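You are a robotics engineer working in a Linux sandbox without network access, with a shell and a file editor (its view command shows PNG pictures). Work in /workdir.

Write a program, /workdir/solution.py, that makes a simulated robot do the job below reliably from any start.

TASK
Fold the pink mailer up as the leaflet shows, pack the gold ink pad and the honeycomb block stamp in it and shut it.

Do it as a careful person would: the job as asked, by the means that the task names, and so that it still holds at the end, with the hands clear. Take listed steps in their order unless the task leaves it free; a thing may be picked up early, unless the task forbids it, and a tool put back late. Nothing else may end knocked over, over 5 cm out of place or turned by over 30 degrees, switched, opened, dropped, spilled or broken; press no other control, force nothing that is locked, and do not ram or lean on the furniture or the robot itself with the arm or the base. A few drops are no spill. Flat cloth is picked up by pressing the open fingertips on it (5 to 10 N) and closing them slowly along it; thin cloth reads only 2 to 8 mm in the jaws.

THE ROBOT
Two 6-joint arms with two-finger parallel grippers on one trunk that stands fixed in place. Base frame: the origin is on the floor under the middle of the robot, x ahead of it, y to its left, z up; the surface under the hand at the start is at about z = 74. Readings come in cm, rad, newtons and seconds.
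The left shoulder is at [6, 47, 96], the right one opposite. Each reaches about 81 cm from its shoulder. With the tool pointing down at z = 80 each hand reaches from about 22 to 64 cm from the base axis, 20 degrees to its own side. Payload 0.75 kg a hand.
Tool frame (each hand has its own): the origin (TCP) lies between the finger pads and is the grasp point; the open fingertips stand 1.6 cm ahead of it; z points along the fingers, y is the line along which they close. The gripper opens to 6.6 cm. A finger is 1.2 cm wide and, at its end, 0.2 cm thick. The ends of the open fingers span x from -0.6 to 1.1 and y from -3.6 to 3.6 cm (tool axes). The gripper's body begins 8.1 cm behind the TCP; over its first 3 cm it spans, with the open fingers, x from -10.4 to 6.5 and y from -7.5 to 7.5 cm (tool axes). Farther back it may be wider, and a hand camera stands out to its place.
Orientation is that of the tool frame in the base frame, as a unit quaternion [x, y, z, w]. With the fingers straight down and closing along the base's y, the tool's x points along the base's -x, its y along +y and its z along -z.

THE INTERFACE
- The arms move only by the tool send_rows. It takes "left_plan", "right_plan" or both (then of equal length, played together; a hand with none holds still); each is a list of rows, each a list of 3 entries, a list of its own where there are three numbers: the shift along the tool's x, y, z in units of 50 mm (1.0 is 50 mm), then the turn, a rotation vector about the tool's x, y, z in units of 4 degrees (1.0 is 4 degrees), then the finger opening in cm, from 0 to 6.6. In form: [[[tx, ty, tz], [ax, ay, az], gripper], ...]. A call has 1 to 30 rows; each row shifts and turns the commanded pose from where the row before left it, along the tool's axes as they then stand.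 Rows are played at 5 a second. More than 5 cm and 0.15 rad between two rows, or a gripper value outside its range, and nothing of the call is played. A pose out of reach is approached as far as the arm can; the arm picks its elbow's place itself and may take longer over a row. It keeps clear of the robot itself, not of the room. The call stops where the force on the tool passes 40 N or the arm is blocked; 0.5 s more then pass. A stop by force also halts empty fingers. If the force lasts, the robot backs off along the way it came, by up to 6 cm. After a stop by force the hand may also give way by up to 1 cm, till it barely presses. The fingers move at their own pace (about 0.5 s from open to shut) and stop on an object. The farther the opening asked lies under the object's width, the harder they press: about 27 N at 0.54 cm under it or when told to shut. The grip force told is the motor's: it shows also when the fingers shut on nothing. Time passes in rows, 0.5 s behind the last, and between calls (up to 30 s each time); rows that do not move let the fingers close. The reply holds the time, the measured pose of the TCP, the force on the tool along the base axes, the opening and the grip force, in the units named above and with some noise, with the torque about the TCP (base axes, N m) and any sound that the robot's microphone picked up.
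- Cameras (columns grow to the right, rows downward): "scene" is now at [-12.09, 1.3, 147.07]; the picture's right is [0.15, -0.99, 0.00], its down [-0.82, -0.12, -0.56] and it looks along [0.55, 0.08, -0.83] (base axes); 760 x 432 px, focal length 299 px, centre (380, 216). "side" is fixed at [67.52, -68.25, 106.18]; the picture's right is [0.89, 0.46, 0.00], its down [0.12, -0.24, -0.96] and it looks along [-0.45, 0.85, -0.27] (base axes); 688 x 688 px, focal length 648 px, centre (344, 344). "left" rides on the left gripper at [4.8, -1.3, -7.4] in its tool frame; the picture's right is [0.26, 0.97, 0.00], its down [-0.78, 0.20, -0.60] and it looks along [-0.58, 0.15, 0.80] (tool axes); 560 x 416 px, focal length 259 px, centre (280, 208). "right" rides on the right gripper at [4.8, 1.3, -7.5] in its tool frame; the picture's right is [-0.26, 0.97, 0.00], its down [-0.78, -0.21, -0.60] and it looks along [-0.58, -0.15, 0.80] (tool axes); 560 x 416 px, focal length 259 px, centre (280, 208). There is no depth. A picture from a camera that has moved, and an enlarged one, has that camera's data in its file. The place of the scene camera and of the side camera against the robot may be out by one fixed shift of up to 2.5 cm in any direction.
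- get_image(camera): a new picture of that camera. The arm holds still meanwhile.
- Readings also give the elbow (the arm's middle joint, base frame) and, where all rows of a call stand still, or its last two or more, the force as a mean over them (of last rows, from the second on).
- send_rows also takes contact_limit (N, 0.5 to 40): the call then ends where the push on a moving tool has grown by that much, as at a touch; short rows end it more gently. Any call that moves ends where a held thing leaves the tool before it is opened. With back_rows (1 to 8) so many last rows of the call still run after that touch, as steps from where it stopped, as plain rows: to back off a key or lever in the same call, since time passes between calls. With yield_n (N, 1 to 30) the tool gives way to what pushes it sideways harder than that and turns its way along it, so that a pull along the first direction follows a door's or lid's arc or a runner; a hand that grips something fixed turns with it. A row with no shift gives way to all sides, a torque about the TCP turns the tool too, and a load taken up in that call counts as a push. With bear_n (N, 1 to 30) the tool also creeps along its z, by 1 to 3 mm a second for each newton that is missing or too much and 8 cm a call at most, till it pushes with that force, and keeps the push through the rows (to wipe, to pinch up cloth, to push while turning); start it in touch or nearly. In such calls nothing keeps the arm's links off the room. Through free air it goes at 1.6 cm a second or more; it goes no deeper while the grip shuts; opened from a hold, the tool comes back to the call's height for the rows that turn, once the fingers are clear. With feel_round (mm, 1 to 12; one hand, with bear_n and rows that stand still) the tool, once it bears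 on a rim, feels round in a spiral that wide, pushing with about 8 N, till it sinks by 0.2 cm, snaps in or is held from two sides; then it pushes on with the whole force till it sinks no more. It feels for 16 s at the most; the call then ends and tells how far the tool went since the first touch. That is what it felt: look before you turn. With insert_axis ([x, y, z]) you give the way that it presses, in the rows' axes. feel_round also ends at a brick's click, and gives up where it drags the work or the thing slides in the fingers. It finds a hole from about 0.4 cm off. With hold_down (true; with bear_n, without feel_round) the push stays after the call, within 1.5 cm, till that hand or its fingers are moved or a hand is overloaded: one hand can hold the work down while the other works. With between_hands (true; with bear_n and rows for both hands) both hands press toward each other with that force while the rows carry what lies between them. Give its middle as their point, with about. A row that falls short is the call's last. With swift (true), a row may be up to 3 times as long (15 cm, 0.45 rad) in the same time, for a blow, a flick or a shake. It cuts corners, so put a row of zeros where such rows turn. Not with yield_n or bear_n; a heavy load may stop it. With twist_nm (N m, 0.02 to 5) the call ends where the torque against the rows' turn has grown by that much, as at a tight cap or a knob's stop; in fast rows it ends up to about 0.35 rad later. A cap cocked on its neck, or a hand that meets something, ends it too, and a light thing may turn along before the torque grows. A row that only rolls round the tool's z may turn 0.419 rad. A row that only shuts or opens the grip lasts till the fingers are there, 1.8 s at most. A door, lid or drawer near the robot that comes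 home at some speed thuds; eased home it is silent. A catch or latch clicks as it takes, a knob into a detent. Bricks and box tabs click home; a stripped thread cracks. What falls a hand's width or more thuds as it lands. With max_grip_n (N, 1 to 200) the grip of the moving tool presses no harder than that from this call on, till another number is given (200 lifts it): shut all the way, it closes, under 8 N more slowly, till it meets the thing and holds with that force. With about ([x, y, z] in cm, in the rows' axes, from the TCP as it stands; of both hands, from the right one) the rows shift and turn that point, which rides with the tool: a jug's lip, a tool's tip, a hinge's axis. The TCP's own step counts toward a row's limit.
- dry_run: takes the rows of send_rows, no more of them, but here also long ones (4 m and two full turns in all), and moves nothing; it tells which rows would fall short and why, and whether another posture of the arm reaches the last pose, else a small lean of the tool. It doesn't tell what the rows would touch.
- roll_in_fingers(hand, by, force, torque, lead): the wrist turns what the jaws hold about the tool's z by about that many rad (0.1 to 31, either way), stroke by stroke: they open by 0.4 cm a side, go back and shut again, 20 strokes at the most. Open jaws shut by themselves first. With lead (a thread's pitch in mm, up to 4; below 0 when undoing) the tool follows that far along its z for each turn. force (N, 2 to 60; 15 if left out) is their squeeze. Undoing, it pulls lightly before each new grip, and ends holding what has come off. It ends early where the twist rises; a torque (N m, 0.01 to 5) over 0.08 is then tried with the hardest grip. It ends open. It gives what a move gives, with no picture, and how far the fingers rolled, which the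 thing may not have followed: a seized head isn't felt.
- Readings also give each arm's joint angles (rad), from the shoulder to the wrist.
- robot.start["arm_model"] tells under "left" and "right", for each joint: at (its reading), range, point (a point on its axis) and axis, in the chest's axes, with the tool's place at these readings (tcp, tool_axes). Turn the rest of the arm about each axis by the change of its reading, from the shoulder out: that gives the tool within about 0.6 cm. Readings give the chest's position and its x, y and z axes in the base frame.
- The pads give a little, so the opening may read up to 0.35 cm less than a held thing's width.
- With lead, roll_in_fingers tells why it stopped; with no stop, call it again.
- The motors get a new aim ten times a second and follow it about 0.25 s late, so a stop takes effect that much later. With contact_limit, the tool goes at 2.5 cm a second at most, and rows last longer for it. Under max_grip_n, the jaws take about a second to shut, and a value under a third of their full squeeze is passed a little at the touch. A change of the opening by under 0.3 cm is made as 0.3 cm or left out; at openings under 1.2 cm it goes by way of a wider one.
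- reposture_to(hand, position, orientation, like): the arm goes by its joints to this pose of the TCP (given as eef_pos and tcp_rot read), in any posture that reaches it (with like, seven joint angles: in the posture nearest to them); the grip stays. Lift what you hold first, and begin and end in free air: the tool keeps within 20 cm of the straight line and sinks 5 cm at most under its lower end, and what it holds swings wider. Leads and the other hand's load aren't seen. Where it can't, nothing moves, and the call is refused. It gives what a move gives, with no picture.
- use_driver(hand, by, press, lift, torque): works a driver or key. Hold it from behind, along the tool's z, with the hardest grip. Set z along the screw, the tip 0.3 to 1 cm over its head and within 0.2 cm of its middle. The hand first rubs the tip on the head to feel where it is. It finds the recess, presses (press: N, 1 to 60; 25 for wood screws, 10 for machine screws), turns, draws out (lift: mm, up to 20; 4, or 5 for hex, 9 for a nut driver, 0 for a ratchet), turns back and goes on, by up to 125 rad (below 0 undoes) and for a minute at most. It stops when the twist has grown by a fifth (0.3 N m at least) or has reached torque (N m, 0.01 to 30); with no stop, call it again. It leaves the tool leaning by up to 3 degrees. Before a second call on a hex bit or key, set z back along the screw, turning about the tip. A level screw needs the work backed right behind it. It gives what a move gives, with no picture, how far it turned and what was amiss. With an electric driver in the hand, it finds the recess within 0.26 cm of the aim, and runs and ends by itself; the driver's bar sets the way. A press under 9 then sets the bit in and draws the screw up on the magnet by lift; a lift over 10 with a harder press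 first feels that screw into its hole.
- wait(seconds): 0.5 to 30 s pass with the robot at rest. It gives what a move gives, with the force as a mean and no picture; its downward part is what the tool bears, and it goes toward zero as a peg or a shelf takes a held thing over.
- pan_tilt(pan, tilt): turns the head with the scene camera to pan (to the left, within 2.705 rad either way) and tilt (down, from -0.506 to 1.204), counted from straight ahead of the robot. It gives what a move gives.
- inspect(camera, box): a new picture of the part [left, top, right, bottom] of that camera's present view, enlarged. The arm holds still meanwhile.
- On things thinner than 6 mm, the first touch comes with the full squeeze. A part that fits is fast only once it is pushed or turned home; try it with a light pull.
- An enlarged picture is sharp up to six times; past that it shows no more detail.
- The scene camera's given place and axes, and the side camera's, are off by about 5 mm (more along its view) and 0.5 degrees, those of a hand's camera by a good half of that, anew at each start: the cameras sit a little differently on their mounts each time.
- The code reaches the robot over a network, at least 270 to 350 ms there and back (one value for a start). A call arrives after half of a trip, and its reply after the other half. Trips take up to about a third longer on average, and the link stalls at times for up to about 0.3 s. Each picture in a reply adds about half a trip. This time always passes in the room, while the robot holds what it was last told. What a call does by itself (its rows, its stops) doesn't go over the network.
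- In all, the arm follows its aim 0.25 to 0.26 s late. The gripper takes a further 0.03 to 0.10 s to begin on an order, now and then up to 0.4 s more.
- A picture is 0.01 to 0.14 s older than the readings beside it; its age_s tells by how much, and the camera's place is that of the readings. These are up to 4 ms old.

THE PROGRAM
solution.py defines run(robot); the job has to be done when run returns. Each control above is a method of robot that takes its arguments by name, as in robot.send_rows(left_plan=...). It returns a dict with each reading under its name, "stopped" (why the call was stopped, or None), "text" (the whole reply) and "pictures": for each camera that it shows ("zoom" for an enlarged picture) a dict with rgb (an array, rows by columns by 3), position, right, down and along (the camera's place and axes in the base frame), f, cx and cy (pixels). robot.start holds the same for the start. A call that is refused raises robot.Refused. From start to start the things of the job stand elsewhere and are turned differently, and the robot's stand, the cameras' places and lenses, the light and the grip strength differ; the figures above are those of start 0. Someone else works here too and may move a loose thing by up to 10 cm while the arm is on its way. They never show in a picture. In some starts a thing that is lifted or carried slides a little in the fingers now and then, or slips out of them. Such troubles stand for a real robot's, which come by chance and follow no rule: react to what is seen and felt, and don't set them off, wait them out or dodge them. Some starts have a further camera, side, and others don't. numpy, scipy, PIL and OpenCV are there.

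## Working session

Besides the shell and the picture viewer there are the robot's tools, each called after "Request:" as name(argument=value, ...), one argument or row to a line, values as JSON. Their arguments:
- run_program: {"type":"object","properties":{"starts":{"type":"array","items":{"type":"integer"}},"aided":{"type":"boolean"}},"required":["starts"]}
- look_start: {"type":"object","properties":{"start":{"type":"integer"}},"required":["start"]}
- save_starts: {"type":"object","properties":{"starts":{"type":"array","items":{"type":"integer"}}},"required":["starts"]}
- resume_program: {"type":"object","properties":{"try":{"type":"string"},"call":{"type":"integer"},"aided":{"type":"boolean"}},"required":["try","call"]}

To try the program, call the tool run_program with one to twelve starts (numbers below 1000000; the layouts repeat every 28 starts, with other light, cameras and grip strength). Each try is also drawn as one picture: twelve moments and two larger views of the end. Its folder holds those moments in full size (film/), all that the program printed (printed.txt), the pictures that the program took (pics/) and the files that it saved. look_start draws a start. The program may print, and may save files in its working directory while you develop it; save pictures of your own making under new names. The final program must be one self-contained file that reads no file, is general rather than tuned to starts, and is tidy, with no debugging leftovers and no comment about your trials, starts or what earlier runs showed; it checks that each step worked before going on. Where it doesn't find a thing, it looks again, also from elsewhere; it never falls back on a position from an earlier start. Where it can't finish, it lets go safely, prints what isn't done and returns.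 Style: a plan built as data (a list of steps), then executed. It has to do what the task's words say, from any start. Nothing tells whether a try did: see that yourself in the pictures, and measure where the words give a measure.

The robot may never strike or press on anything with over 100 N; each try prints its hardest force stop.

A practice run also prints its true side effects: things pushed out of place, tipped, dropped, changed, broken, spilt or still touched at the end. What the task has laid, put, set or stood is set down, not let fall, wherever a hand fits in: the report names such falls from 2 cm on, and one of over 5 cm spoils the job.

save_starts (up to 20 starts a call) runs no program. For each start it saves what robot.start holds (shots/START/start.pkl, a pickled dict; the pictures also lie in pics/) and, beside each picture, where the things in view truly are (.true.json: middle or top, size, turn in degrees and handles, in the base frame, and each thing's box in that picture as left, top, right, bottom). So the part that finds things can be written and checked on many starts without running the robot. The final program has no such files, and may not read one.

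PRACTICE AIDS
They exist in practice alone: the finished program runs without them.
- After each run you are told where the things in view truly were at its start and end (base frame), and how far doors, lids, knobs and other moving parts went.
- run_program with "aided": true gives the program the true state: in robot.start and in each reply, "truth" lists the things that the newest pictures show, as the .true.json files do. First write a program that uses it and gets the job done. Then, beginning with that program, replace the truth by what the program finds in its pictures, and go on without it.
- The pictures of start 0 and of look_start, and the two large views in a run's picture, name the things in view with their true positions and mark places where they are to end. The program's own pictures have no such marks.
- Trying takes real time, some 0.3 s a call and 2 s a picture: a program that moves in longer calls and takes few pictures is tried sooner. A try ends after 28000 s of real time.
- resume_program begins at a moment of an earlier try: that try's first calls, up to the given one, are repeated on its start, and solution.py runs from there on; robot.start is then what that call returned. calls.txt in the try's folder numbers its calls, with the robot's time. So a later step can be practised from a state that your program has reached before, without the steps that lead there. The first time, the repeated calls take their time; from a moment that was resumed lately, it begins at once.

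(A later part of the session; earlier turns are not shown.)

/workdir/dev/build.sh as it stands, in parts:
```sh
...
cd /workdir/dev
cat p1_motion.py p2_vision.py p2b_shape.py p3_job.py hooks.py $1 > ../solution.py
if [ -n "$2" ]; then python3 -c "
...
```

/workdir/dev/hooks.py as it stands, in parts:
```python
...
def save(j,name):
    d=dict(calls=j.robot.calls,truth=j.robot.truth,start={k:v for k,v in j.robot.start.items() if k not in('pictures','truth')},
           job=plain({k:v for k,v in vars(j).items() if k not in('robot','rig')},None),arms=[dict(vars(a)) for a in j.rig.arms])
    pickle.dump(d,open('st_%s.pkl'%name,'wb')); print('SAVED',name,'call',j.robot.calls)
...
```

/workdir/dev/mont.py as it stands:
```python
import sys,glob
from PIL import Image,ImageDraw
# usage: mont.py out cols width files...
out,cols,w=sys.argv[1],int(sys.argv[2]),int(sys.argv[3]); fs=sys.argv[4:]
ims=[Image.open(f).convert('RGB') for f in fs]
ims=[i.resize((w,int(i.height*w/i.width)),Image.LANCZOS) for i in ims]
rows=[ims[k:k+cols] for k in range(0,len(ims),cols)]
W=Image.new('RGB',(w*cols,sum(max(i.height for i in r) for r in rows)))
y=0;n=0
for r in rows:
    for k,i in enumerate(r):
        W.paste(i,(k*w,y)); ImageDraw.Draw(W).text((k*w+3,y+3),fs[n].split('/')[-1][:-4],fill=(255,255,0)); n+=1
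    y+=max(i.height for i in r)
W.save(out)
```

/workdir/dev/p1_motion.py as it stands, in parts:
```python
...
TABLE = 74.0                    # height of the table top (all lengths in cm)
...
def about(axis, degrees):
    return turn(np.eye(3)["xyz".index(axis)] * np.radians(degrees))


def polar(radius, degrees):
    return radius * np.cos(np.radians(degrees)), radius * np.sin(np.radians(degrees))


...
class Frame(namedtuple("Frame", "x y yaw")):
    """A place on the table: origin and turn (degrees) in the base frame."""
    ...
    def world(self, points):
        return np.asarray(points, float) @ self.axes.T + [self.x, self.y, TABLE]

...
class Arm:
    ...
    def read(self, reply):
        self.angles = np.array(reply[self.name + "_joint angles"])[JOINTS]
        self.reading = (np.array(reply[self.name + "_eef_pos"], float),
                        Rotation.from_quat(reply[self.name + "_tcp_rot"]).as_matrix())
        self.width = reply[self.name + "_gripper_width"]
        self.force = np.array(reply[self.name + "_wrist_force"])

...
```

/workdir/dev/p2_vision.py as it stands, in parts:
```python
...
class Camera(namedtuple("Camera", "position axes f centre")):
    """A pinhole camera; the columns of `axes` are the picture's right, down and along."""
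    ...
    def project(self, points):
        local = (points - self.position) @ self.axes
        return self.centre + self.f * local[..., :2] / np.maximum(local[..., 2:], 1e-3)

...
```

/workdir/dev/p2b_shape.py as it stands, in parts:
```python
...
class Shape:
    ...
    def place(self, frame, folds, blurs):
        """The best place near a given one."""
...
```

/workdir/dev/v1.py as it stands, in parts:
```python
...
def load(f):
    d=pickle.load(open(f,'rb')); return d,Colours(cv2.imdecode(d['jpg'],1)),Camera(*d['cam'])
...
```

Request:
run_program(
  starts=[16,19,14],
  aided=true,
)

```text
start 16: the program ran to its end; ended at 199 s after 112 calls; force stops 0; side effects: none; picture: runs/057_start16/film.png
truly, at the start (base frame, cm): pink mailer middle [27.0, -15.3, 74.1], turned -95.0 degrees; gold ink pad middle [40.5, 29.0, 74.9], turned -165.0 degrees; pink mailer inside top [27.4, -15.3, 74.3], turned -95.0 degrees; honeycomb block stamp middle [37.0, -38.1, 74.9], turned -62.0 degrees; pink mailer left inner wall middle [28.8, 3.7, 74.1], turned to 0.0 degrees (shut 90.0, open 0.0); pink mailer left wall top middle [28.5, 0.4, 74.1], turned to 0.0 degrees (shut 90.0, open 0.0); pink mailer left back ear middle [36.8, -4.6, 74.1], turned to 0.0 degrees (shut 90.0, open 0.0); pink mailer left outer wall middle [28.1, -3.0, 74.1], turned to -0.0 degrees (shut 90.0, open 0.0); pink mailer right back ear middle [34.7, -27.7, 74.1], turned to 0.0 degrees (shut 90.0, open 0.0); pink mailer right inner wall middle [25.2, -34.3, 74.1], turned to 0.0 degrees (shut 90.0, open 0.0); pink mailer right wall top middle [25.5, -31.0, 74.1], turned to 0.0 degrees (shut 90.0, open 0.0); pink mailer right outer wall middle [25.8, -27.7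, 74.1], turned to -0.0 degrees (shut 90.0, open 0.0); pink mailer left lid wing middle [45.7, -6.5, 74.1], turned to 0.0 degrees (shut 90.0, open 0.0); pink mailer right lid wing middle [43.8, -27.4, 74.1], turned to 0.0 degrees (shut 90.0, open 0.0); pink mailer left front ear middle [19.3, -2.9, 74.1], turned to -0.0 degrees (shut 90.0, open 0.0); pink mailer back wall middle [35.9, -16.1, 74.1], turned to -0.0 degrees (shut 90.0, open 0.0)
truly, at the end (base frame, cm): pink mailer middle [27.0, -15.3, 74.1], turned -95.0 degrees; gold ink pad middle [40.5, 29.0, 74.9], turned -165.0 degrees; pink mailer inside top [27.4, -15.3, 74.3], turned -95.0 degrees; honeycomb block stamp middle [37.0, -38.1, 74.9], turned -62.0 degrees; pink mailer right inner wall middle [25.2, -34.3, 74.1], turned to 0.0 degrees (shut 90.0, open 0.0); pink mailer right wall top middle [25.5, -31.0, 74.1], turned to 0.0 degrees (shut 90.0, open 0.0); pink mailer right outer wall middle [25.8, -27.7, 74.1], turned to -0.0 degrees (shut 90.0, open 0.0); pink mailer right back ear middle [34.7, -27.7, 74.1], turned to 0.0 degrees (shut 90.0, open 0.0); pink mailer right front ear middle [17.1, -26.1, 74.1], turned to -0.0 degrees (shut 90.0, open 0.0); pink mailer right lid wing middle [43.8, -27.4, 74.1], turned to 0.0 degrees (shut 90.0, open 0.0); pink mailer back wall middle [35.9, -16.1, 74.1], turned to -0.0 degrees (shut 90.0, open 0.0); pink mailer lid middle [44.7, -16.9, 74.1], turned to -0.0 degrees (shut 90.0, open 0.0); pink mailer front wall middle [18.1, -14.5, 74.1], turned to 0.0 degrees (shut 90.0, open 0.0); napkin middle [58.1, 51.1, 76.7], its own corners [[47.9, 61.7, 78.5], [51.7, 48.0, 74.0], [67.2, 41.5, 74.8], [73.1, 49.6, 75.5]], 23% lying open; pink mailer tuck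 flap middle [53.0, -17.7, 74.1], turned to -0.0 degrees (shut 90.0, open 0.0); pink mailer left inner wall middle [28.8, 3.7, 74.1], turned to 0.0 degrees (shut 90.0, open 0.0)
truly, parts that move: pink mailer left inner wall turns from 90 (shut) to 0 (open) degrees: 0 at the start, 0 to 0 on the way, 0 at the end; pink mailer left wall top turns from 90 (shut) to 0 (open) degrees: 0 at the start, 0 to 0 on the way, 0 at the end; pink mailer left back ear turns from 90 (shut) to 0 (open) degrees: 0 at the start, 0 to 0 on the way, 0 at the end; pink mailer left outer wall turns from 90 (shut) to 0 (open) degrees: -0 at the start, -0 to -0 on the way, -0 at the end; pink mailer right back ear turns from 90 (shut) to 0 (open) degrees: 0 at the start, 0 to 0 on the way, 0 at the end; pink mailer right inner wall turns from 90 (shut) to 0 (open) degrees: 0 at the start, 0 to 0 on the way, 0 at the end; pink mailer right wall top turns from 90 (shut) to 0 (open) degrees: 0 at the start, 0 to 0 on the way, 0 at the end; pink mailer right outer wall turns from 90 (shut) to 0 (open) degrees: -0 at the start, -0 to -0 on the way, -0 at the end
tied [ 0.26  0.4  -0.09] rest 0.3813431463616005 17
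Frame(x=np.float64(40.758046758078386), y=np.float64(29.402176920231224), yaw=np.float64(-165.0))
0 Frame(x=np.float64(40.758046758078386), y=np.float64(29.402176920231224), yaw=np.float64(-165.0))
Frame(x=np.float64(37.258046758078386), y=np.float64(-37.69782307976878), yaw=np.float64(-62.0))
0 Frame(x=np.float64(37.258046758078386), y=np.float64(-37.69782307976878), yaw=np.float64(-62.0))

start 19: the program ran to its end; ended at 176 s after 108 calls; force stops 0; side effects: none; picture: runs/057_start19/film.png
truly, at the start (base frame, cm): pink mailer middle [30.8, 8.0, 74.1], turned -105.0 degrees; gold ink pad middle [47.1, 34.5, 74.9], turned 77.0 degrees; pink mailer inside top [31.2, 7.9, 74.3], turned -105.0 degrees; honeycomb block stamp middle [37.5, -25.7, 74.9], turned 162.0 degrees; pink mailer right outer wall middle [27.6, -4.0, 74.1], turned to -0.0 degrees (shut 90.0, open 0.0); pink mailer right wall top middle [26.7, -7.2, 74.1], turned to 0.0 degrees (shut 90.0, open 0.0); pink mailer right inner wall middle [25.8, -10.5, 74.1], turned to 0.0 degrees (shut 90.0, open 0.0); pink mailer right back ear middle [36.3, -5.5, 74.1], turned to 0.0 degrees (shut 90.0, open 0.0); pink mailer left wall top middle [34.9, 23.2, 74.1], turned to 0.0 degrees (shut 90.0, open 0.0); pink mailer left inner wall middle [35.8, 26.4, 74.1], turned to 0.0 degrees (shut 90.0, open 0.0); pink mailer left outer wall middle [34.1, 20.0, 74.1], turned to -0.0 degrees (shut 90.0, open 0.0); pink mailer right front ear middle [19.3, -0.9, 74.1], turned to -0.0 degrees (shut 90.0, open 0.0); pink mailer left front ear middle [25.3, 21.5, 74.1], turned to -0.0 degrees (shut 90.0, open 0.0); pink mailer left back ear middle [42.4, 16.9, 74.1], turned to 0.0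 degrees (shut 90.0, open 0.0); pink mailer back wall middle [39.5, 5.6, 74.1], turned to -0.0 degrees (shut 90.0, open 0.0); pink mailer front wall middle [22.2, 10.3, 74.1], turned to 0.0 degrees (shut 90.0, open 0.0)
truly, at the end (base frame, cm): pink mailer middle [30.8, 8.0, 74.1], turned -105.0 degrees; gold ink pad middle [47.1, 34.5, 74.9], turned 77.0 degrees; pink mailer inside top [31.2, 7.9, 74.3], turned -105.0 degrees; honeycomb block stamp middle [37.5, -25.7, 74.9], turned 162.0 degrees; pink mailer left inner wall middle [35.8, 26.4, 74.1], turned to 0.0 degrees (shut 90.0, open 0.0); pink mailer left wall top middle [34.9, 23.2, 74.1], turned to 0.0 degrees (shut 90.0, open 0.0); pink mailer left front ear middle [25.3, 21.5, 74.1], turned to -0.0 degrees (shut 90.0, open 0.0); pink mailer left outer wall middle [34.1, 20.0, 74.1], turned to -0.0 degrees (shut 90.0, open 0.0); pink mailer left back ear middle [42.4, 16.9, 74.1], turned to 0.0 degrees (shut 90.0, open 0.0); pink mailer right inner wall middle [25.8, -10.5, 74.1], turned to 0.0 degrees (shut 90.0, open 0.0); pink mailer front wall middle [22.2, 10.3, 74.1], turned to 0.0 degrees (shut 90.0, open 0.0); pink mailer right wall top middle [26.7, -7.2, 74.1], turned to 0.0 degrees (shut 90.0, open 0.0); pink mailer left lid wing middle [50.8, 13.4, 74.1], turned to 0.0 degrees (shut 90.0, open 0.0); pink mailer right back ear middle [36.3, -5.5, 74.1], turned to 0.0 degrees (shut 90.0, open 0.0); pink mailer right outer wall middle [27.6, -4.0, 74.1], turned to -0.0 degrees (shut 90.0, open 0.0); pink mailer back wall middle [39.5, 5.6, 74.1], turned to -0.0 degrees (shut 90.0, open 0.0)
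truly, parts that move: pink mailer right outer wall turns from 90 (shut) to 0 (open) degrees: -0 at the start, -0 to -0 on the way, -0 at the end; pink mailer right wall top turns from 90 (shut) to 0 (open) degrees: 0 at the start, 0 to 0 on the way, 0 at the end; pink mailer right inner wall turns from 90 (shut) to 0 (open) degrees: 0 at the start, 0 to 0 on the way, 0 at the end; pink mailer right back ear turns from 90 (shut) to 0 (open) degrees: 0 at the start, 0 to 0 on the way, 0 at the end; pink mailer left wall top turns from 90 (shut) to 0 (open) degrees: 0 at the start, 0 to 0 on the way, 0 at the end; pink mailer left inner wall turns from 90 (shut) to 0 (open) degrees: 0 at the start, 0 to 0 on the way, 0 at the end; pink mailer left outer wall turns from 90 (shut) to 0 (open) degrees: -0 at the start, -0 to -0 on the way, -0 at the end; pink mailer right front ear turns from 90 (shut) to 0 (open) degrees: -0 at the start, -0 to -0 on the way, -0 at the end
tied [ 0.44 -0.18 -0.31] rest 0.3622306837729138 17
Frame(x=np.float64(47.539704766870884), y=np.float64(34.32028005238525), yaw=np.float64(-103.0))
180 Frame(x=np.float64(47.539704766870884), y=np.float64(34.32028005238525), yaw=np.float64(-103.0))
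Frame(x=np.float64(37.93970476687088), y=np.float64(-25.87971994761475), yaw=np.float64(-18.0))
0 Frame(x=np.float64(37.93970476687088), y=np.float64(-25.87971994761475), yaw=np.float64(-18.0))

start 14: the program ran to its end; ended at 179 s after 108 calls; force stops 0; side effects: none; picture: runs/057_start14/film.png
truly, at the start (base frame, cm): pink mailer middle [33.6, -3.1, 74.1], turned -103.0 degrees; gold ink pad middle [39.5, 29.9, 74.9], turned 158.0 degrees; pink mailer inside top [33.9, -3.2, 74.3], turned -103.0 degrees; honeycomb block stamp middle [45.9, -37.0, 74.9], turned 93.0 degrees; pink mailer left outer wall middle [36.4, 9.0, 74.1], turned to -0.0 degrees (shut 90.0, open 0.0); pink mailer left wall top middle [37.2, 12.3, 74.1], turned to 0.0 degrees (shut 90.0, open 0.0); pink mailer left front ear middle [27.6, 10.2, 74.1], turned to -0.0 degrees (shut 90.0, open 0.0); pink mailer left inner wall middle [37.9, 15.5, 74.1], turned to 0.0 degrees (shut 90.0, open 0.0); pink mailer left back ear middle [44.8, 6.2, 74.1], turned to 0.0 degrees (shut 90.0, open 0.0); pink mailer front wall middle [24.9, -1.0, 74.1], turned to 0.0 degrees (shut 90.0, open 0.0); pink mailer back wall middle [42.3, -5.1, 74.1], turned to -0.0 degrees (shut 90.0, open 0.0); pink mailer left lid wing middle [53.3, 3.0, 74.1], turned to 0.0 degrees (shut 90.0, open 0.0); pink mailer right wall top middle [30.0, -18.4, 74.1], turned to 0.0 degrees (shut 90.0, open 0.0); pink mailer right outer wall middle [30.7, -15.2, 74.1], turned to -0.0 degrees (shut 90.0, open 0.0); pink mailer right inner wall middle [29.2, -21.7, 74.1], turned to 0.0 degrees (shut 90.0, open 0.0); pink mailer right back ear middle [39.5, -16.4, 74.1], turned to 0.0 degrees (shut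 90.0, open 0.0)
truly, at the end (base frame, cm): pink mailer middle [33.6, -3.1, 74.1], turned -103.0 degrees; gold ink pad middle [39.5, 29.9, 74.9], turned 158.0 degrees; pink mailer inside top [33.9, -3.2, 74.3], turned -103.0 degrees; honeycomb block stamp middle [45.9, -37.0, 74.9], turned 93.0 degrees; pink mailer right inner wall middle [29.2, -21.7, 74.1], turned to 0.0 degrees (shut 90.0, open 0.0); pink mailer right wall top middle [30.0, -18.4, 74.1], turned to 0.0 degrees (shut 90.0, open 0.0); pink mailer right outer wall middle [30.7, -15.2, 74.1], turned to -0.0 degrees (shut 90.0, open 0.0); pink mailer right back ear middle [39.5, -16.4, 74.1], turned to 0.0 degrees (shut 90.0, open 0.0); pink mailer left inner wall middle [37.9, 15.5, 74.1], turned to 0.0 degrees (shut 90.0, open 0.0); pink mailer right front ear middle [22.3, -12.4, 74.1], turned to -0.0 degrees (shut 90.0, open 0.0); pink mailer left wall top middle [37.2, 12.3, 74.1], turned to 0.0 degrees (shut 90.0, open 0.0); pink mailer left front ear middle [27.6, 10.2, 74.1], turned to -0.0 degrees (shut 90.0, open 0.0); pink mailer right lid wing middle [48.5, -17.3, 74.1], turned to 0.0 degrees (shut 90.0, open 0.0); pink mailer left outer wall middle [36.4, 9.0, 74.1], turned to -0.0 degrees (shut 90.0, open 0.0); napkin middle [63.1, 51.1, 76.7], its own corners [[52.9, 61.7, 78.5], [56.7, 48.0, 74.0], [72.2, 41.5, 74.8], [78.1, 49.6, 75.5]], 23% lying open; pink mailer left back ear middle [44.8, 6.2, 74.1], turned to 0.0 degrees (shut 90.0, open 0.0)
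truly, parts that move: pink mailer left outer wall turns from 90 (shut) to 0 (open) degrees: -0 at the start, -0 to -0 on the way, -0 at the end; pink mailer left wall top turns from 90 (shut) to 0 (open) degrees: 0 at the start, 0 to 0 on the way, 0 at the end; pink mailer left front ear turns from 90 (shut) to 0 (open) degrees: -0 at the start, -0 to -0 on the way, -0 at the end; pink mailer left inner wall turns from 90 (shut) to 0 (open) degrees: 0 at the start, 0 to 0 on the way, 0 at the end; pink mailer left back ear turns from 90 (shut) to 0 (open) degrees: 0 at the start, 0 to 0 on the way, 0 at the end; pink mailer front wall turns from 90 (shut) to 0 (open) degrees: 0 at the start, 0 to 0 on the way, 0 at the end; pink mailer back wall turns from 90 (shut) to 0 (open) degrees: -0 at the start, -0 to -0 on the way, -0 at the end; pink mailer left lid wing turns from 90 (shut) to 0 (open) degrees: 0 at the start, 0 to 0 on the way, 0 at the end
tied [-0.22  0.    0.33] rest 0.34386826943910465 17
Frame(x=np.float64(39.28372437812824), y=np.float64(29.900606277759373), yaw=np.float64(-22.0))
0 Frame(x=np.float64(39.28372437812824), y=np.float64(29.900606277759373), yaw=np.float64(-22.0))
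Frame(x=np.float64(45.68372437812824), y=np.float64(-36.999393722240626), yaw=np.float64(-87.0))
0 Frame(x=np.float64(45.68372437812824), y=np.float64(-36.999393722240626), yaw=np.float64(-87.0))
```

```bash
cd /workdir; python3 - <<'E'
import pickle,glob,cv2,numpy as np
from PIL import Image
fs=[]
for s in (16,19,14):
    for f in sorted(glob.glob(f'runs/057_start{s}/it_*.pkl')):
        d=pickle.load(open(f,'rb')); im=cv2.imdecode(d['jpg'],1); o=f'/tmp/{s}_{d["tag"]}.png'; Image.fromarray(im).save(o); fs.append(o); print(o,im.shape,d['cam'][2])
import os; os.system('python3 dev/mont.py /tmp/m.png 3 560 '+' '.join(fs))
E
```

```text
/tmp/16_wide-1.png (432, 760, 3) 1103.5
/tmp/16_near-1.png (432, 760, 3) 2138.8
/tmp/16_hand-1.png (416, 560, 3) 259.0
/tmp/16_wide1.png (432, 760, 3) 1106.9
/tmp/16_near1.png (432, 760, 3) 1839.2
/tmp/16_hand1.png (416, 560, 3) 259.0
/tmp/19_wide-1.png (432, 760, 3) 1109.0
/tmp/19_near-1.png (432, 760, 3) 2378.9
/tmp/19_hand-1.png (416, 560, 3) 259.0
/tmp/19_wide1.png (432, 760, 3) 1117.4
/tmp/19_near1.png (432, 760, 3) 2011.5
/tmp/19_hand1.png (416, 560, 3) 259.0
/tmp/14_wide-1.png (432, 760, 3) 1125.6
/tmp/14_near-1.png (432, 760, 3) 2017.2
/tmp/14_hand-1.png (416, 560, 3) 259.0
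/tmp/14_wide1.png (432, 760, 3) 1136.0
/tmp/14_near1.png (432, 760, 3) 2726.4
/tmp/14_hand1.png (416, 560, 3) 259.0
```

View /tmp/m.png

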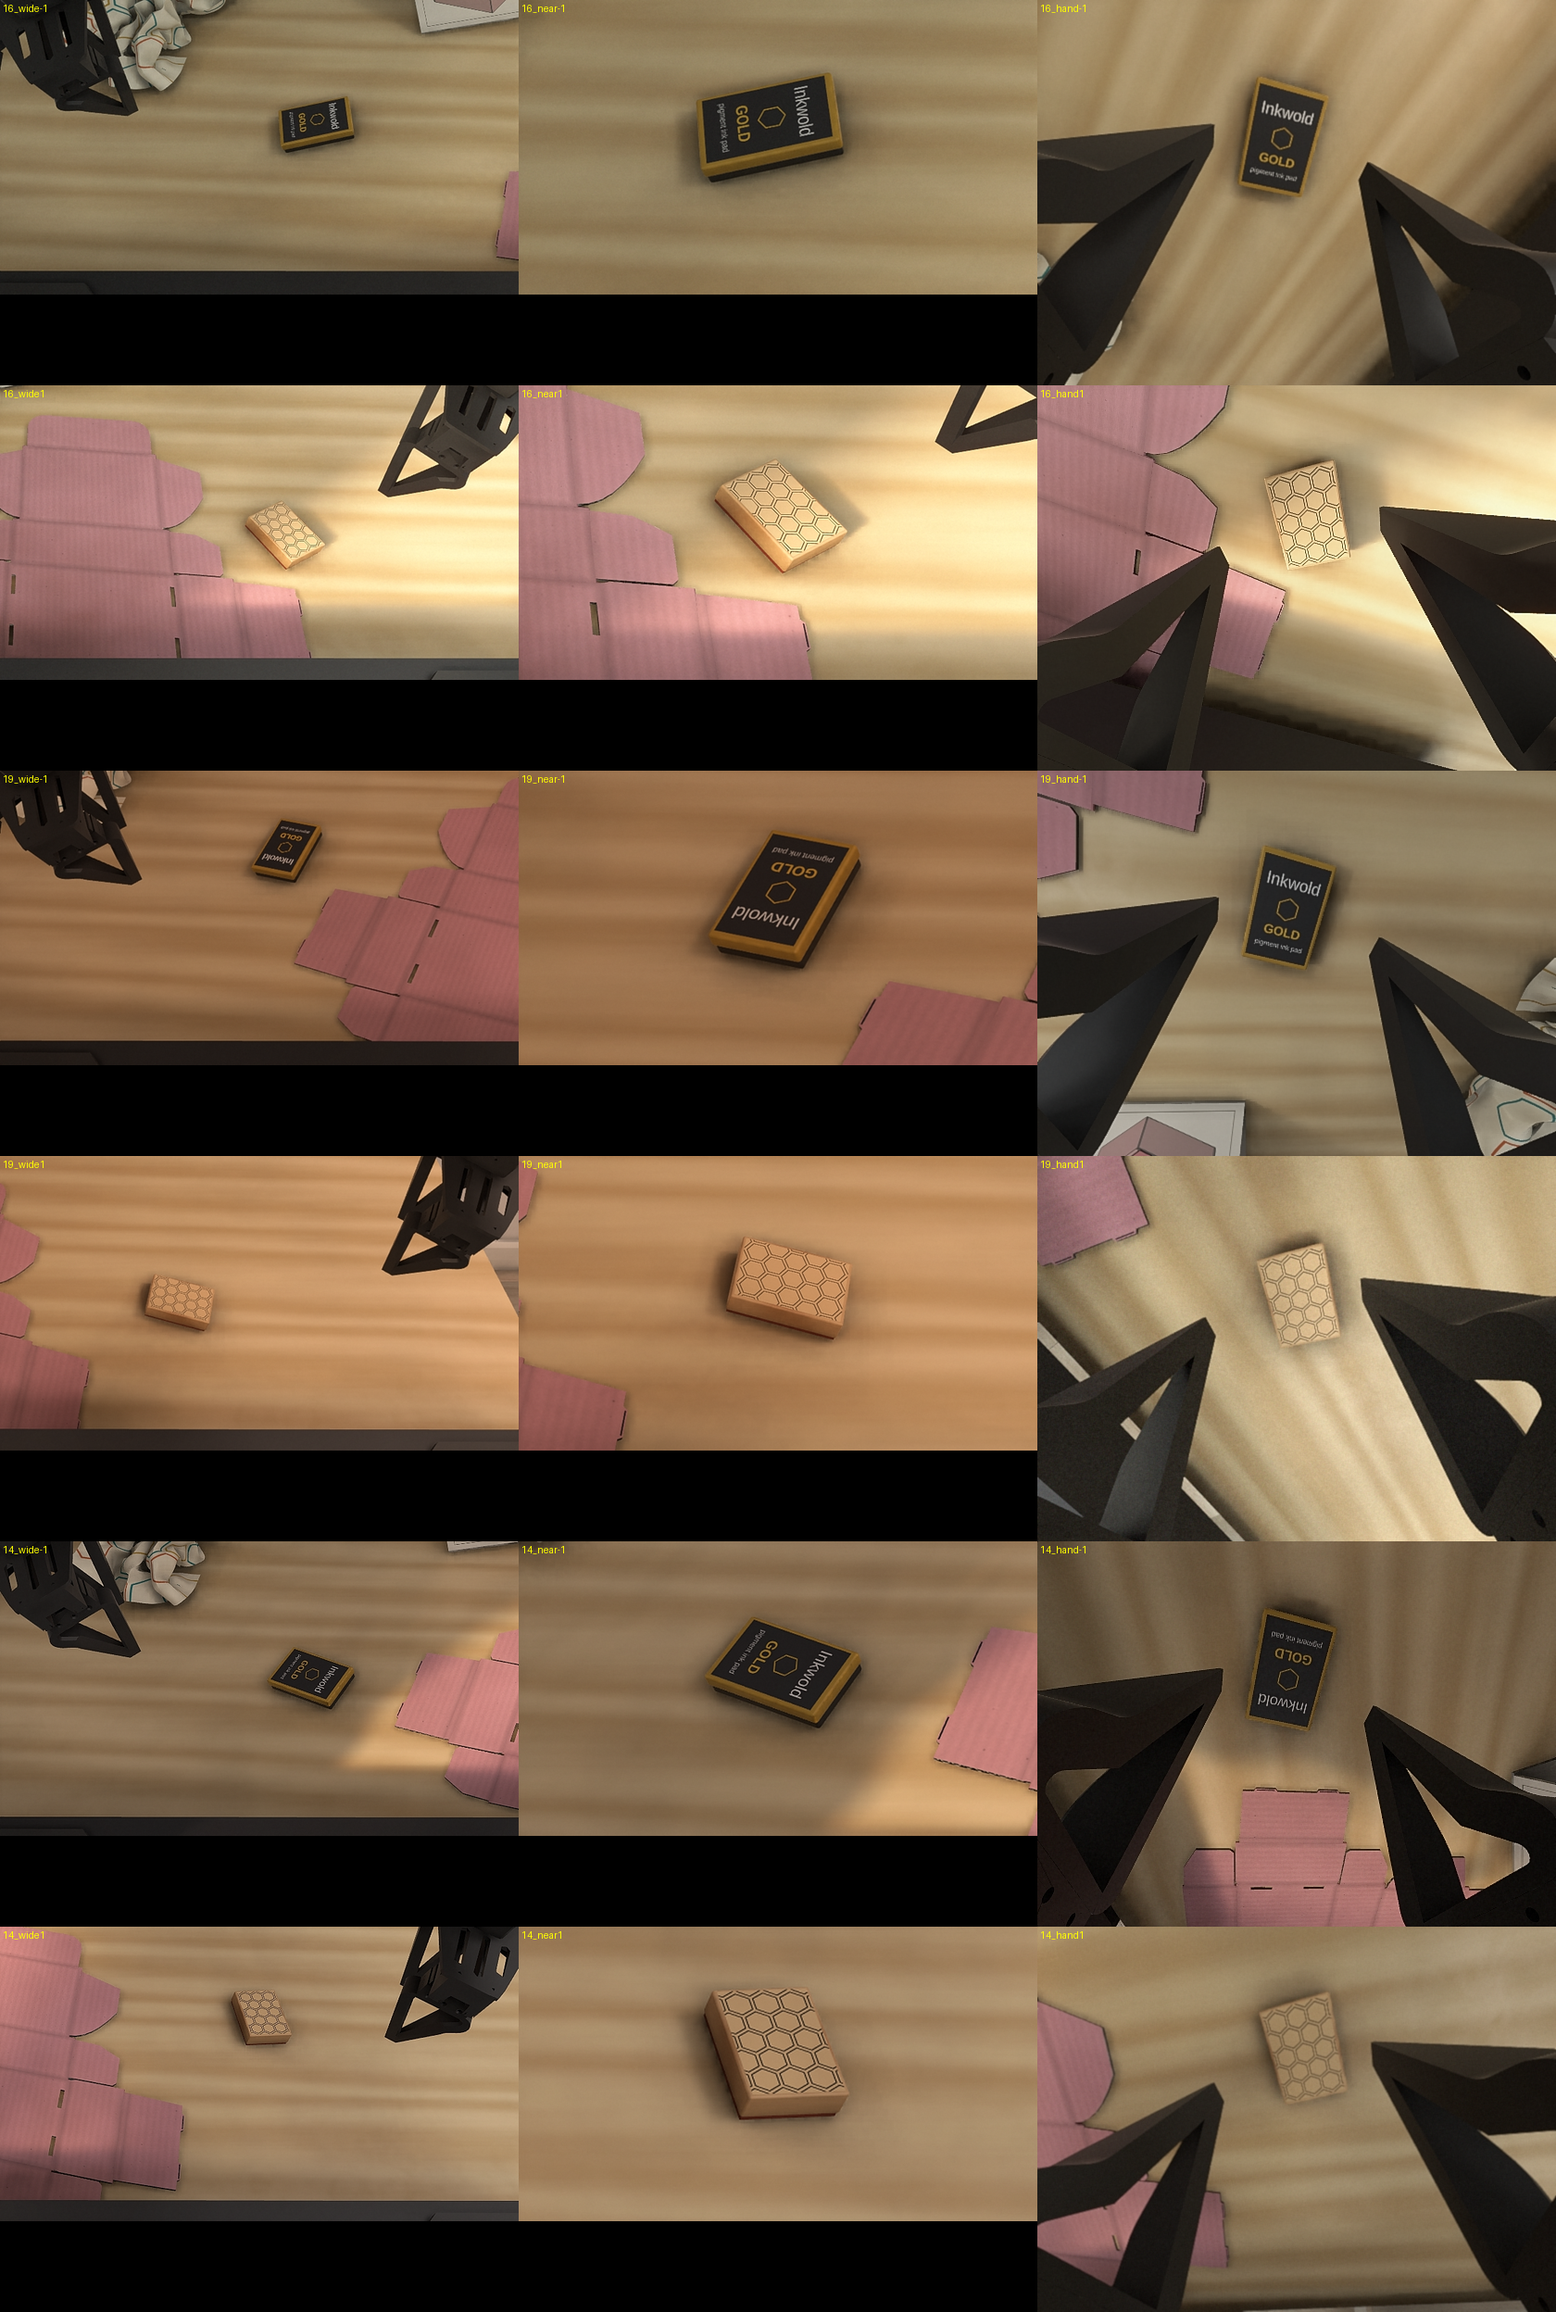

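```bash
cd /workdir/dev; cat > p2c_items.py <<'E'


# ---------------------------------------------------------------- the things to pack

def plan_view(rgb, camera, centre, half, height, cell):
    """The picture as if seen from straight above, for a square at one height; and the cells' places."""
    steps = np.arange(-half, half, cell)
    cells = np.stack(np.meshgrid(centre[0] + steps, centre[1] + steps, [TABLE + height], indexing="ij"), -1)[:, :, 0]
    pixels = np.float32(camera.project(cells) - 0.5)
    return cv2.remap(rgb, pixels, None, cv2.INTER_LINEAR, borderMode=cv2.BORDER_REPLICATE).astype(np.float32) + 4, cells


def hollows(light, width):
    """By what factor (log) each cell is darker than what lies round it within so many cells."""
    return np.log(cv2.morphologyEx(light, cv2.MORPH_CLOSE, np.ones((int(width) | 1,) * 2)) / light)


def black_label(view, cell):
    return np.clip(hollows(cv2.GaussianBlur(view[..., 0], (0, 0), 0.7), 9 / cell) * 2.5 - 1.2, 0, 1)


def honeycomb(view, cell):
    smooth = cv2.GaussianBlur(view, (0, 0), 0.2 / cell)
    red, blue = np.log(smooth[..., 0] / smooth[..., 1]), np.log(smooth[..., 2] / smooth[..., 1])
    lines = np.clip(hollows(cv2.GaussianBlur(view.mean(-1), (0, 0), 0.7), 0.5 / cell) * 20 - 0.6, 0, 1)
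    lines = cv2.morphologyEx(lines, cv2.MORPH_CLOSE, cv2.getStructuringElement(cv2.MORPH_ELLIPSE, (int(1.7 / cell) | 1,) * 2))
    return lines * (red - blue > 0.25) * (red + blue < 0.22)


# A thing's frame has its x along the short sides. `mark` tells its print, which stays `border` inside its rim.
Item = namedtuple("Item", "name side width length height slot mark border")
PAD = Item("gold ink pad", -1, 5.4, 8.2, 1.8, 3.0, black_label, 0.3)
STAMP = Item("honeycomb block stamp", 1, 5.0, 7.0, 1.9, 3.3, honeycomb, 0.15)


def match_item(item, rgb, camera, centre, reach, floor=0.0):
    """Where a thing lies within reach of a point, and how well it matches there (1 at best)."""
    cell = 0.08 if reach < 15 else 0.12
    view, cells = plan_view(rgb, camera, centre, reach + 6, floor + item.height, cell)
    marks = np.float32(item.mark(view, cell))
    middle = int(6 / cell)
    grid = np.moveaxis(np.mgrid[-middle:middle + 1, -middle:middle + 1], 0, -1) * cell

    def match(yaw):
        outside = (np.abs(grid @ about("z", yaw)[:2, :2]) - [item.width / 2, item.length / 2]).max(-1) + item.border
        inner, ring = outside < 0, (outside >= 0) & (outside < 0.9)
        scores = cv2.matchTemplate(marks, np.float32(inner / inner.sum() - ring / ring.sum()), cv2.TM_CCORR)
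        row, column = np.unravel_index(scores.argmax(), scores.shape)
        return scores.max(), Frame(*cells[row + middle, column + middle, :2], yaw)

    yaw = max(map(match, np.arange(-180, 0, 9)))[1].yaw
    return max(map(match, yaw + np.arange(-6, 7)))[::-1]
E
cat > v3.py <<'E'
import sys,glob,pickle,time
for f in ('p1_motion.py','p2_vision.py','p2b_shape.py','p2c_items.py'): exec(open(f).read())
np.set_printoptions(precision=2,suppress=True)
from PIL import Image
fs=[]
for f in sorted(glob.glob('/workdir/runs/%s/it_*.pkl'%sys.argv[1])):
    d=pickle.load(open(f,'rb')); rgb=cv2.imdecode(d['jpg'],1); cam=Camera(*d['cam']); it=PAD if d['tag'].endswith('-1') else STAMP
    T=d['items'][it.name]; wide=d['tag'].startswith('wide')
    c=(42,-it.side*32) if wide else np.add(T['centre'][:2],(1,-2)); t=time.time()
    p,q=match_item(it,rgb,cam,c,22 if wide else 8)
    other=PAD if it is STAMP else STAMP
    print(f[-24:-4],'q%.2f'%q,np.r_[np.subtract(p[:2],T['centre'][:2])-d['tied'][:2],(p.yaw-T['yaw']+90)%180-90],'%.1fs'%(time.time()-t),'other %.2f'%match_item(other,rgb,cam,c,22 if wide else 8)[1])
    cell=0.12 if wide else 0.08; v,_=plan_view(rgb,cam,c,28 if wide else 14,it.height,cell); o='/tmp/%s.png'%f[-22:-4].replace('/','_'); Image.fromarray(np.uint8(255*it.mark(v,cell))).save(o); fs.append(o)
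import os; os.system('python3 mont.py /tmp/m.png 6 250 '+' '.join(fs))
E
python3 v3.py '057_start*'
```

```text
tart14/it_089_wide-1 q0.77 [ 0.04 -0.1   1.  ] 0.1s other 0.44
tart14/it_090_near-1 q0.79 [ 0.02 -0.08  1.  ] 0.1s other 0.36
tart14/it_094_hand-1 q0.78 [-0.06 -0.16  0.  ] 0.1s other 0.47
start14/it_099_wide1 q0.63 [ -2.28   0.52 -89.  ] 0.1s other 0.39
start14/it_100_near1 q0.65 [-2.38  0.48 87.  ] 0.1s other 0.19
start14/it_104_hand1 q0.65 [ 1.78  0.24 87.  ] 0.1s other 0.51
tart16/it_089_wide-1 q0.80 [ 0.12 -0.08  0.  ] 0.1s other 0.49
tart16/it_090_near-1 q0.83 [ 0.18 -0.24  0.  ] 0.1s other 0.40
tart16/it_094_hand-1 q0.73 [-0.06 -0.   -1.  ] 0.1s other 0.39
start16/it_099_wide1 q0.72 [ -1.78  -0.22 -88.  ] 0.1s other 0.41
start16/it_100_near1 q0.70 [ -1.82  -0.24 -89.  ] 0.1s other 0.01
start16/it_106_hand1 q0.62 [  1.46   0.8  -89.  ] 0.1s other 0.51
tart19/it_089_wide-1 q0.77 [ 0.3 -0.2 -1. ] 0.1s other 0.55
tart19/it_090_near-1 q0.82 [ 0.24 -0.22 -1.  ] 0.1s other 0.50
tart19/it_094_hand-1 q0.68 [ 0.32 -0.3  -1.  ] 0.1s other 0.35
start19/it_099_wide1 q0.66 [-0.06  1.88 88.  ] 0.1s other 0.39
start19/it_100_near1 q0.69 [ -0.16   1.94 -90.  ] 0.1s other 0.12
start19/it_104_hand1 q0.62 [  0.16   1.62 -86.  ] 0.2s other 0.51
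```

View /tmp/m.png

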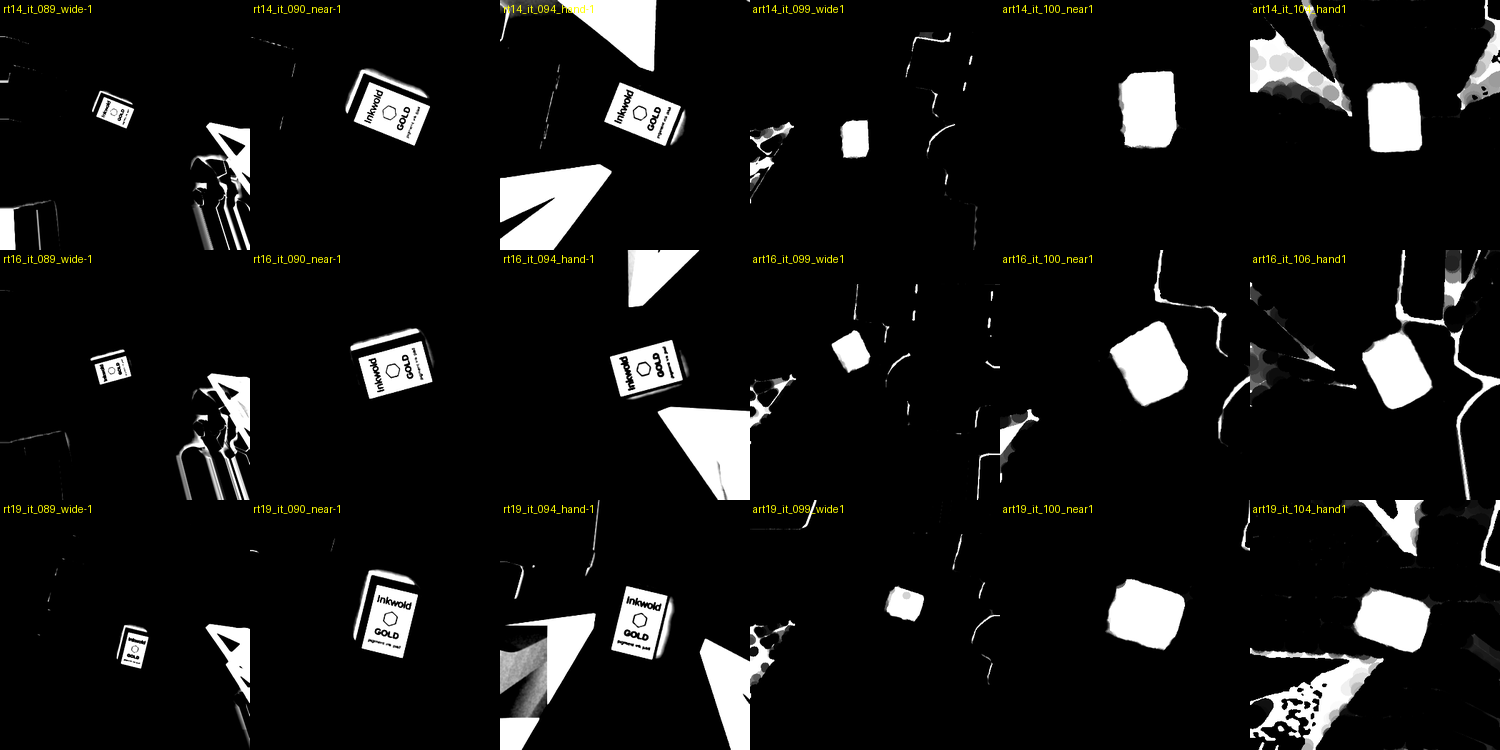

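```bash
cd /workdir/dev; cat > v4.py <<'E'
import sys,glob,pickle,time
for f in ('p1_motion.py','p2_vision.py','p2b_shape.py','p2c_items.py'): exec(open(f).read())
from PIL import Image
ims=[]
for f in sorted(glob.glob('/workdir/runs/057_*/it_*near1.pkl')+glob.glob('/workdir/runs/057_start16/it_*hand1.pkl')):
    d=pickle.load(open(f,'rb')); rgb=cv2.imdecode(d['jpg'],1); cam=Camera(*d['cam']); T=d['items'][STAMP.name]
    F=Frame(T['centre'][0]+d['tied'][0],T['centre'][1]+d['tied'][1],T['yaw'])
    x,y=np.meshgrid(np.arange(-3.5,3.5,0.02),np.arange(-4.5,4.5,0.02)); P=F.world(np.stack([x,y,0*x+1.9],-1))
    im=cv2.remap(rgb,np.float32(cam.project(P)-0.5),None,cv2.INTER_CUBIC)
    for k in range(-3,4): im[:6,175+50*k]=255;
    for k in range(-4,5): im[225+50*k,:6]=255
    ims.append(im)
Image.fromarray(np.hstack(ims)).save('/tmp/m.png')
E
python3 v4.py
```

```text
(no output)
```

View /tmp/m.png

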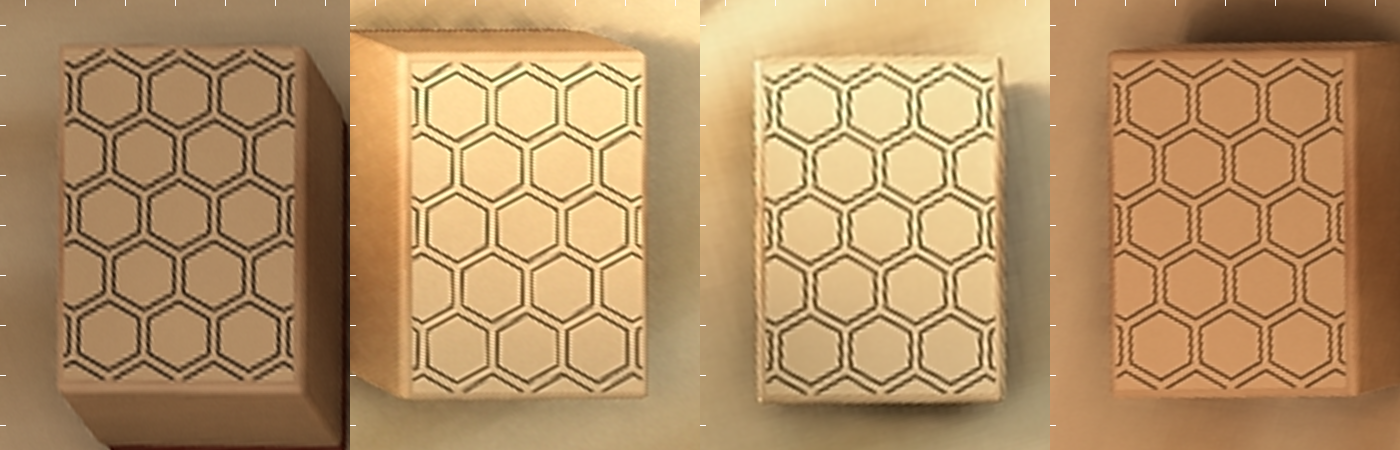

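```bash
cd /workdir/dev; cat > p2c_items.py <<'E'


# ---------------------------------------------------------------- the things to pack

def black_label(points):
    """How dark the ink pad's top is at these points of it."""
    return (np.abs(points) < (2.4, 3.8)).all(-1)


def honeycomb(points):
    """How dark the stamp's top is at these points of it."""
    waves = sum(np.cos(points @ polar(4 * np.pi / (1.39 * np.sqrt(3)), angle)) for angle in (30, 90, 150))
    return (waves < -0.6) * (np.abs(points) < (2.3, 3.3)).all(-1)


# A thing's frame has its x along the short sides. Its print is darker than what lies round it within `span`.
Item = namedtuple("Item", "name side width length height slot print span")
PAD = Item("gold ink pad", -1, 5.4, 8.2, 1.8, 3.0, black_label, 7.0)
STAMP = Item("honeycomb block stamp", 1, 5.0, 7.0, 1.9, 3.3, honeycomb, 0.8)


def match_item(item, rgb, camera, centre, reach, floor=0.0):
    """Where a thing lies within reach of a point, and how well its print matches there (1 at best)."""
    cell, half = 0.1, 50
    steps = np.arange(-reach - half * cell, reach + half * cell, cell)
    cells = np.stack(np.meshgrid(centre[0] + steps, centre[1] + steps, [TABLE + floor + item.height], indexing="ij"), -1)
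    view = cv2.remap(cv2.GaussianBlur(rgb[..., 0].astype(np.float32), (0, 0), 0.6),
                     np.float32(camera.project(cells[:, :, 0]) - 0.5), None, cv2.INTER_LINEAR, borderValue=128)
    view = np.log(cv2.GaussianBlur(view, (0, 0), 0.8) + 8)
    dark = np.minimum(cv2.morphologyEx(view, cv2.MORPH_BLACKHAT, np.ones((int(item.span / cell) | 1,) * 2)), 0.9)
    grid = np.moveaxis(np.mgrid[-half:half + 1, -half:half + 1], 0, -1) * cell

    def match(yaw):
        points = grid @ about("z", yaw)[:2, :2]
        top = np.float32((np.abs(points) < (item.width / 2 + 0.2, item.length / 2 + 0.2)).all(-1))
        pattern = cv2.GaussianBlur(np.float32(item.print(points)), (0, 0), 0.8)
        pattern = top * (pattern - pattern[top > 0].mean())
        total, mean, square = (cv2.matchTemplate(image, mask, cv2.TM_CCORR) for image, mask in (
            (dark, pattern / np.linalg.norm(pattern)), (dark, top / top.sum()), (dark ** 2, top / top.sum())))
        scores = total / np.sqrt(top.sum() * (np.maximum(square - mean ** 2, 0) + (0.02 * item.span) ** 2))
        row, column = np.unravel_index(scores.argmax(), scores.shape)
        return scores.max(), Frame(*cells[row + half, column + half, 0, :2], yaw)

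    rough = sorted(map(match, np.arange(-180, 0, 4)))[-3:]
    return max(match(place.yaw + change) for _, place in rough for change in (-2, -1, 0, 1, 2))[::-1]
E
sed -i '/cell=0.12 if wide/d;/^import os/d' v3.py; python3 v3.py '057_start*'
```

```text
tart14/it_089_wide-1 q0.82 [-0.08 -0.1   0.  ] 0.8s other 0.33
tart14/it_090_near-1 q0.82 [-0.08 -0.1   0.  ] 0.3s other 0.31
tart14/it_094_hand-1 q0.73 [-0.08 -0.1   0.  ] 0.3s other 0.31
start14/it_099_wide1 q0.82 [0.22 0.1  0.  ] 0.9s other 0.40
start14/it_100_near1 q0.84 [0.22 0.1  0.  ] 0.3s other 0.36
start14/it_104_hand1 q0.58 [-0.88 -0.6   0.  ] 0.3s other 0.51
tart16/it_089_wide-1 q0.77 [ 0.14 -0.1   1.  ] 0.9s other 0.32
tart16/it_090_near-1 q0.79 [ 0.14 -0.1   0.  ] 0.3s other 0.31
tart16/it_094_hand-1 q0.68 [-0.06 -0.1   0.  ] 0.3s other 0.32
start16/it_099_wide1 q0.70 [ 0.04 -0.    0.  ] 0.9s other 0.40
start16/it_100_near1 q0.62 [ 0.04 -0.    0.  ] 0.3s other 0.25
start16/it_106_hand1 q0.64 [-1.26 -0.    0.  ] 0.3s other 0.55
tart19/it_089_wide-1 q0.76 [ 0.16 -0.22 -1.  ] 0.9s other 0.34
tart19/it_090_near-1 q0.80 [ 0.16 -0.22 -1.  ] 0.3s other 0.31
tart19/it_094_hand-1 q0.69 [ 0.26 -0.32 -1.  ] 0.3s other 0.31
start19/it_099_wide1 q0.62 [ 0.16 -1.32 -1.  ] 1.0s other 0.39
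start19/it_100_near1 q0.60 [ 0.16 -1.32 -1.  ] 0.3s other 0.31
start19/it_104_hand1 q0.55 [-1.14 -0.92  0.  ] 0.3s other 0.50
```

```bash
cd /workdir/dev; python3 - <<'E'
s=open('p2c_items.py').read()
a=s.index('    dark = np.minimum'); 
s=s[:a]+'''    dark = np.minimum(cv2.morphologyEx(view, cv2.MORPH_BLACKHAT, np.ones((int(item.span / cell) | 1,) * 2)), item.contrast)
    _, regions, sizes, _ = cv2.connectedComponentsWithStats(np.uint8(view < np.median(view) - 0.7))
    dark[(regions > 0) & (sizes[regions, cv2.CC_STAT_AREA] * cell ** 2 > 50)] = 0       # fingers, shadows
    grid = np.moveaxis(np.mgrid[-half:half + 1, -half:half + 1], 0, -1) * cell

    def match(yaw):
        points = grid @ about("z", yaw)[:2, :2]
        top = np.float32((np.abs(points) < np.array([item.width, item.length]) / 2 + item.margin).all(-1))
        pattern = cv2.GaussianBlur(np.float32(item.print(points)), (0, 0), 0.8)
        pattern = top * (pattern - pattern[top > 0].mean())
        total, mean, square = (cv2.matchTemplate(image, mask, cv2.TM_CCORR) for image, mask in (
            (dark, pattern / np.linalg.norm(pattern)), (dark, top / top.sum()), (dark ** 2, top / top.sum())))
        likeness = total / np.sqrt(top.sum() * (np.maximum(square - mean ** 2, 0) + (0.1 * item.contrast) ** 2))
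        best = np.unravel_index((likeness * np.abs(total)).argmax(), total.shape)
        return likeness[best] * abs(total[best]), Frame(*cells[best[0] + half, best[1] + half, 0, :2], yaw), likeness[best]

    rough = sorted(map(match, np.arange(-180, 0, 4)))[-3:]
    return max(match(place.yaw + change) for _, place, _ in rough for change in (-2, -1, 0, 1, 2))[1:]
'''
s=s.replace('print span")','print span contrast margin")').replace('black_label, 7.0)','black_label, 7.0, 0.9, 0.1)').replace('honeycomb, 0.8)','honeycomb, 0.8, 0.3, -0.2)')
open('p2c_items.py','w').write(s)
E
python3 v3.py '057_start*'
```

```text
tart14/it_089_wide-1 q0.84 [-0.08 -0.2   0.  ] 0.9s other 0.22
tart14/it_090_near-1 q0.84 [-0.08 -0.2   0.  ] 0.3s other 0.21
tart14/it_094_hand-1 q0.77 [-0.08 -0.1   0.  ] 0.3s other 0.18
start14/it_099_wide1 q0.79 [0.22 0.1  0.  ] 0.9s other 0.35
start14/it_100_near1 q0.83 [0.22 0.1  0.  ] 0.4s other 0.36
start14/it_104_hand1 q0.68 [0.32 0.1  0.  ] 0.3s other 0.25
tart16/it_089_wide-1 q0.79 [ 0.14 -0.1   0.  ] 0.9s other 0.21
tart16/it_090_near-1 q0.82 [ 0.14 -0.2   0.  ] 0.3s other 0.16
tart16/it_094_hand-1 q0.71 [-0.06 -0.1   0.  ] 0.3s other 0.18
start16/it_099_wide1 q0.74 [ 0.04 -0.    0.  ] 1.1s other 0.39
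start16/it_100_near1 q0.74 [ 0.04 -0.    0.  ] 0.3s other 0.29
start16/it_106_hand1 q0.78 [ 0.14 -0.    0.  ] 0.3s other 0.33
tart19/it_089_wide-1 q0.78 [ 0.16 -0.22 -1.  ] 0.7s other 0.21
tart19/it_090_near-1 q0.83 [ 0.16 -0.22 -1.  ] 0.3s other 0.19
tart19/it_094_hand-1 q0.75 [ 0.26 -0.32 -1.  ] 0.3s other 0.21
start19/it_099_wide1 q0.71 [-0.04  0.08 -1.  ] 0.9s other 0.32
start19/it_100_near1 q0.71 [-0.04  0.08 -1.  ] 0.3s other 0.32
start19/it_104_hand1 q0.68 [-0.14  0.08 -1.  ] 0.3s other 0.23
```

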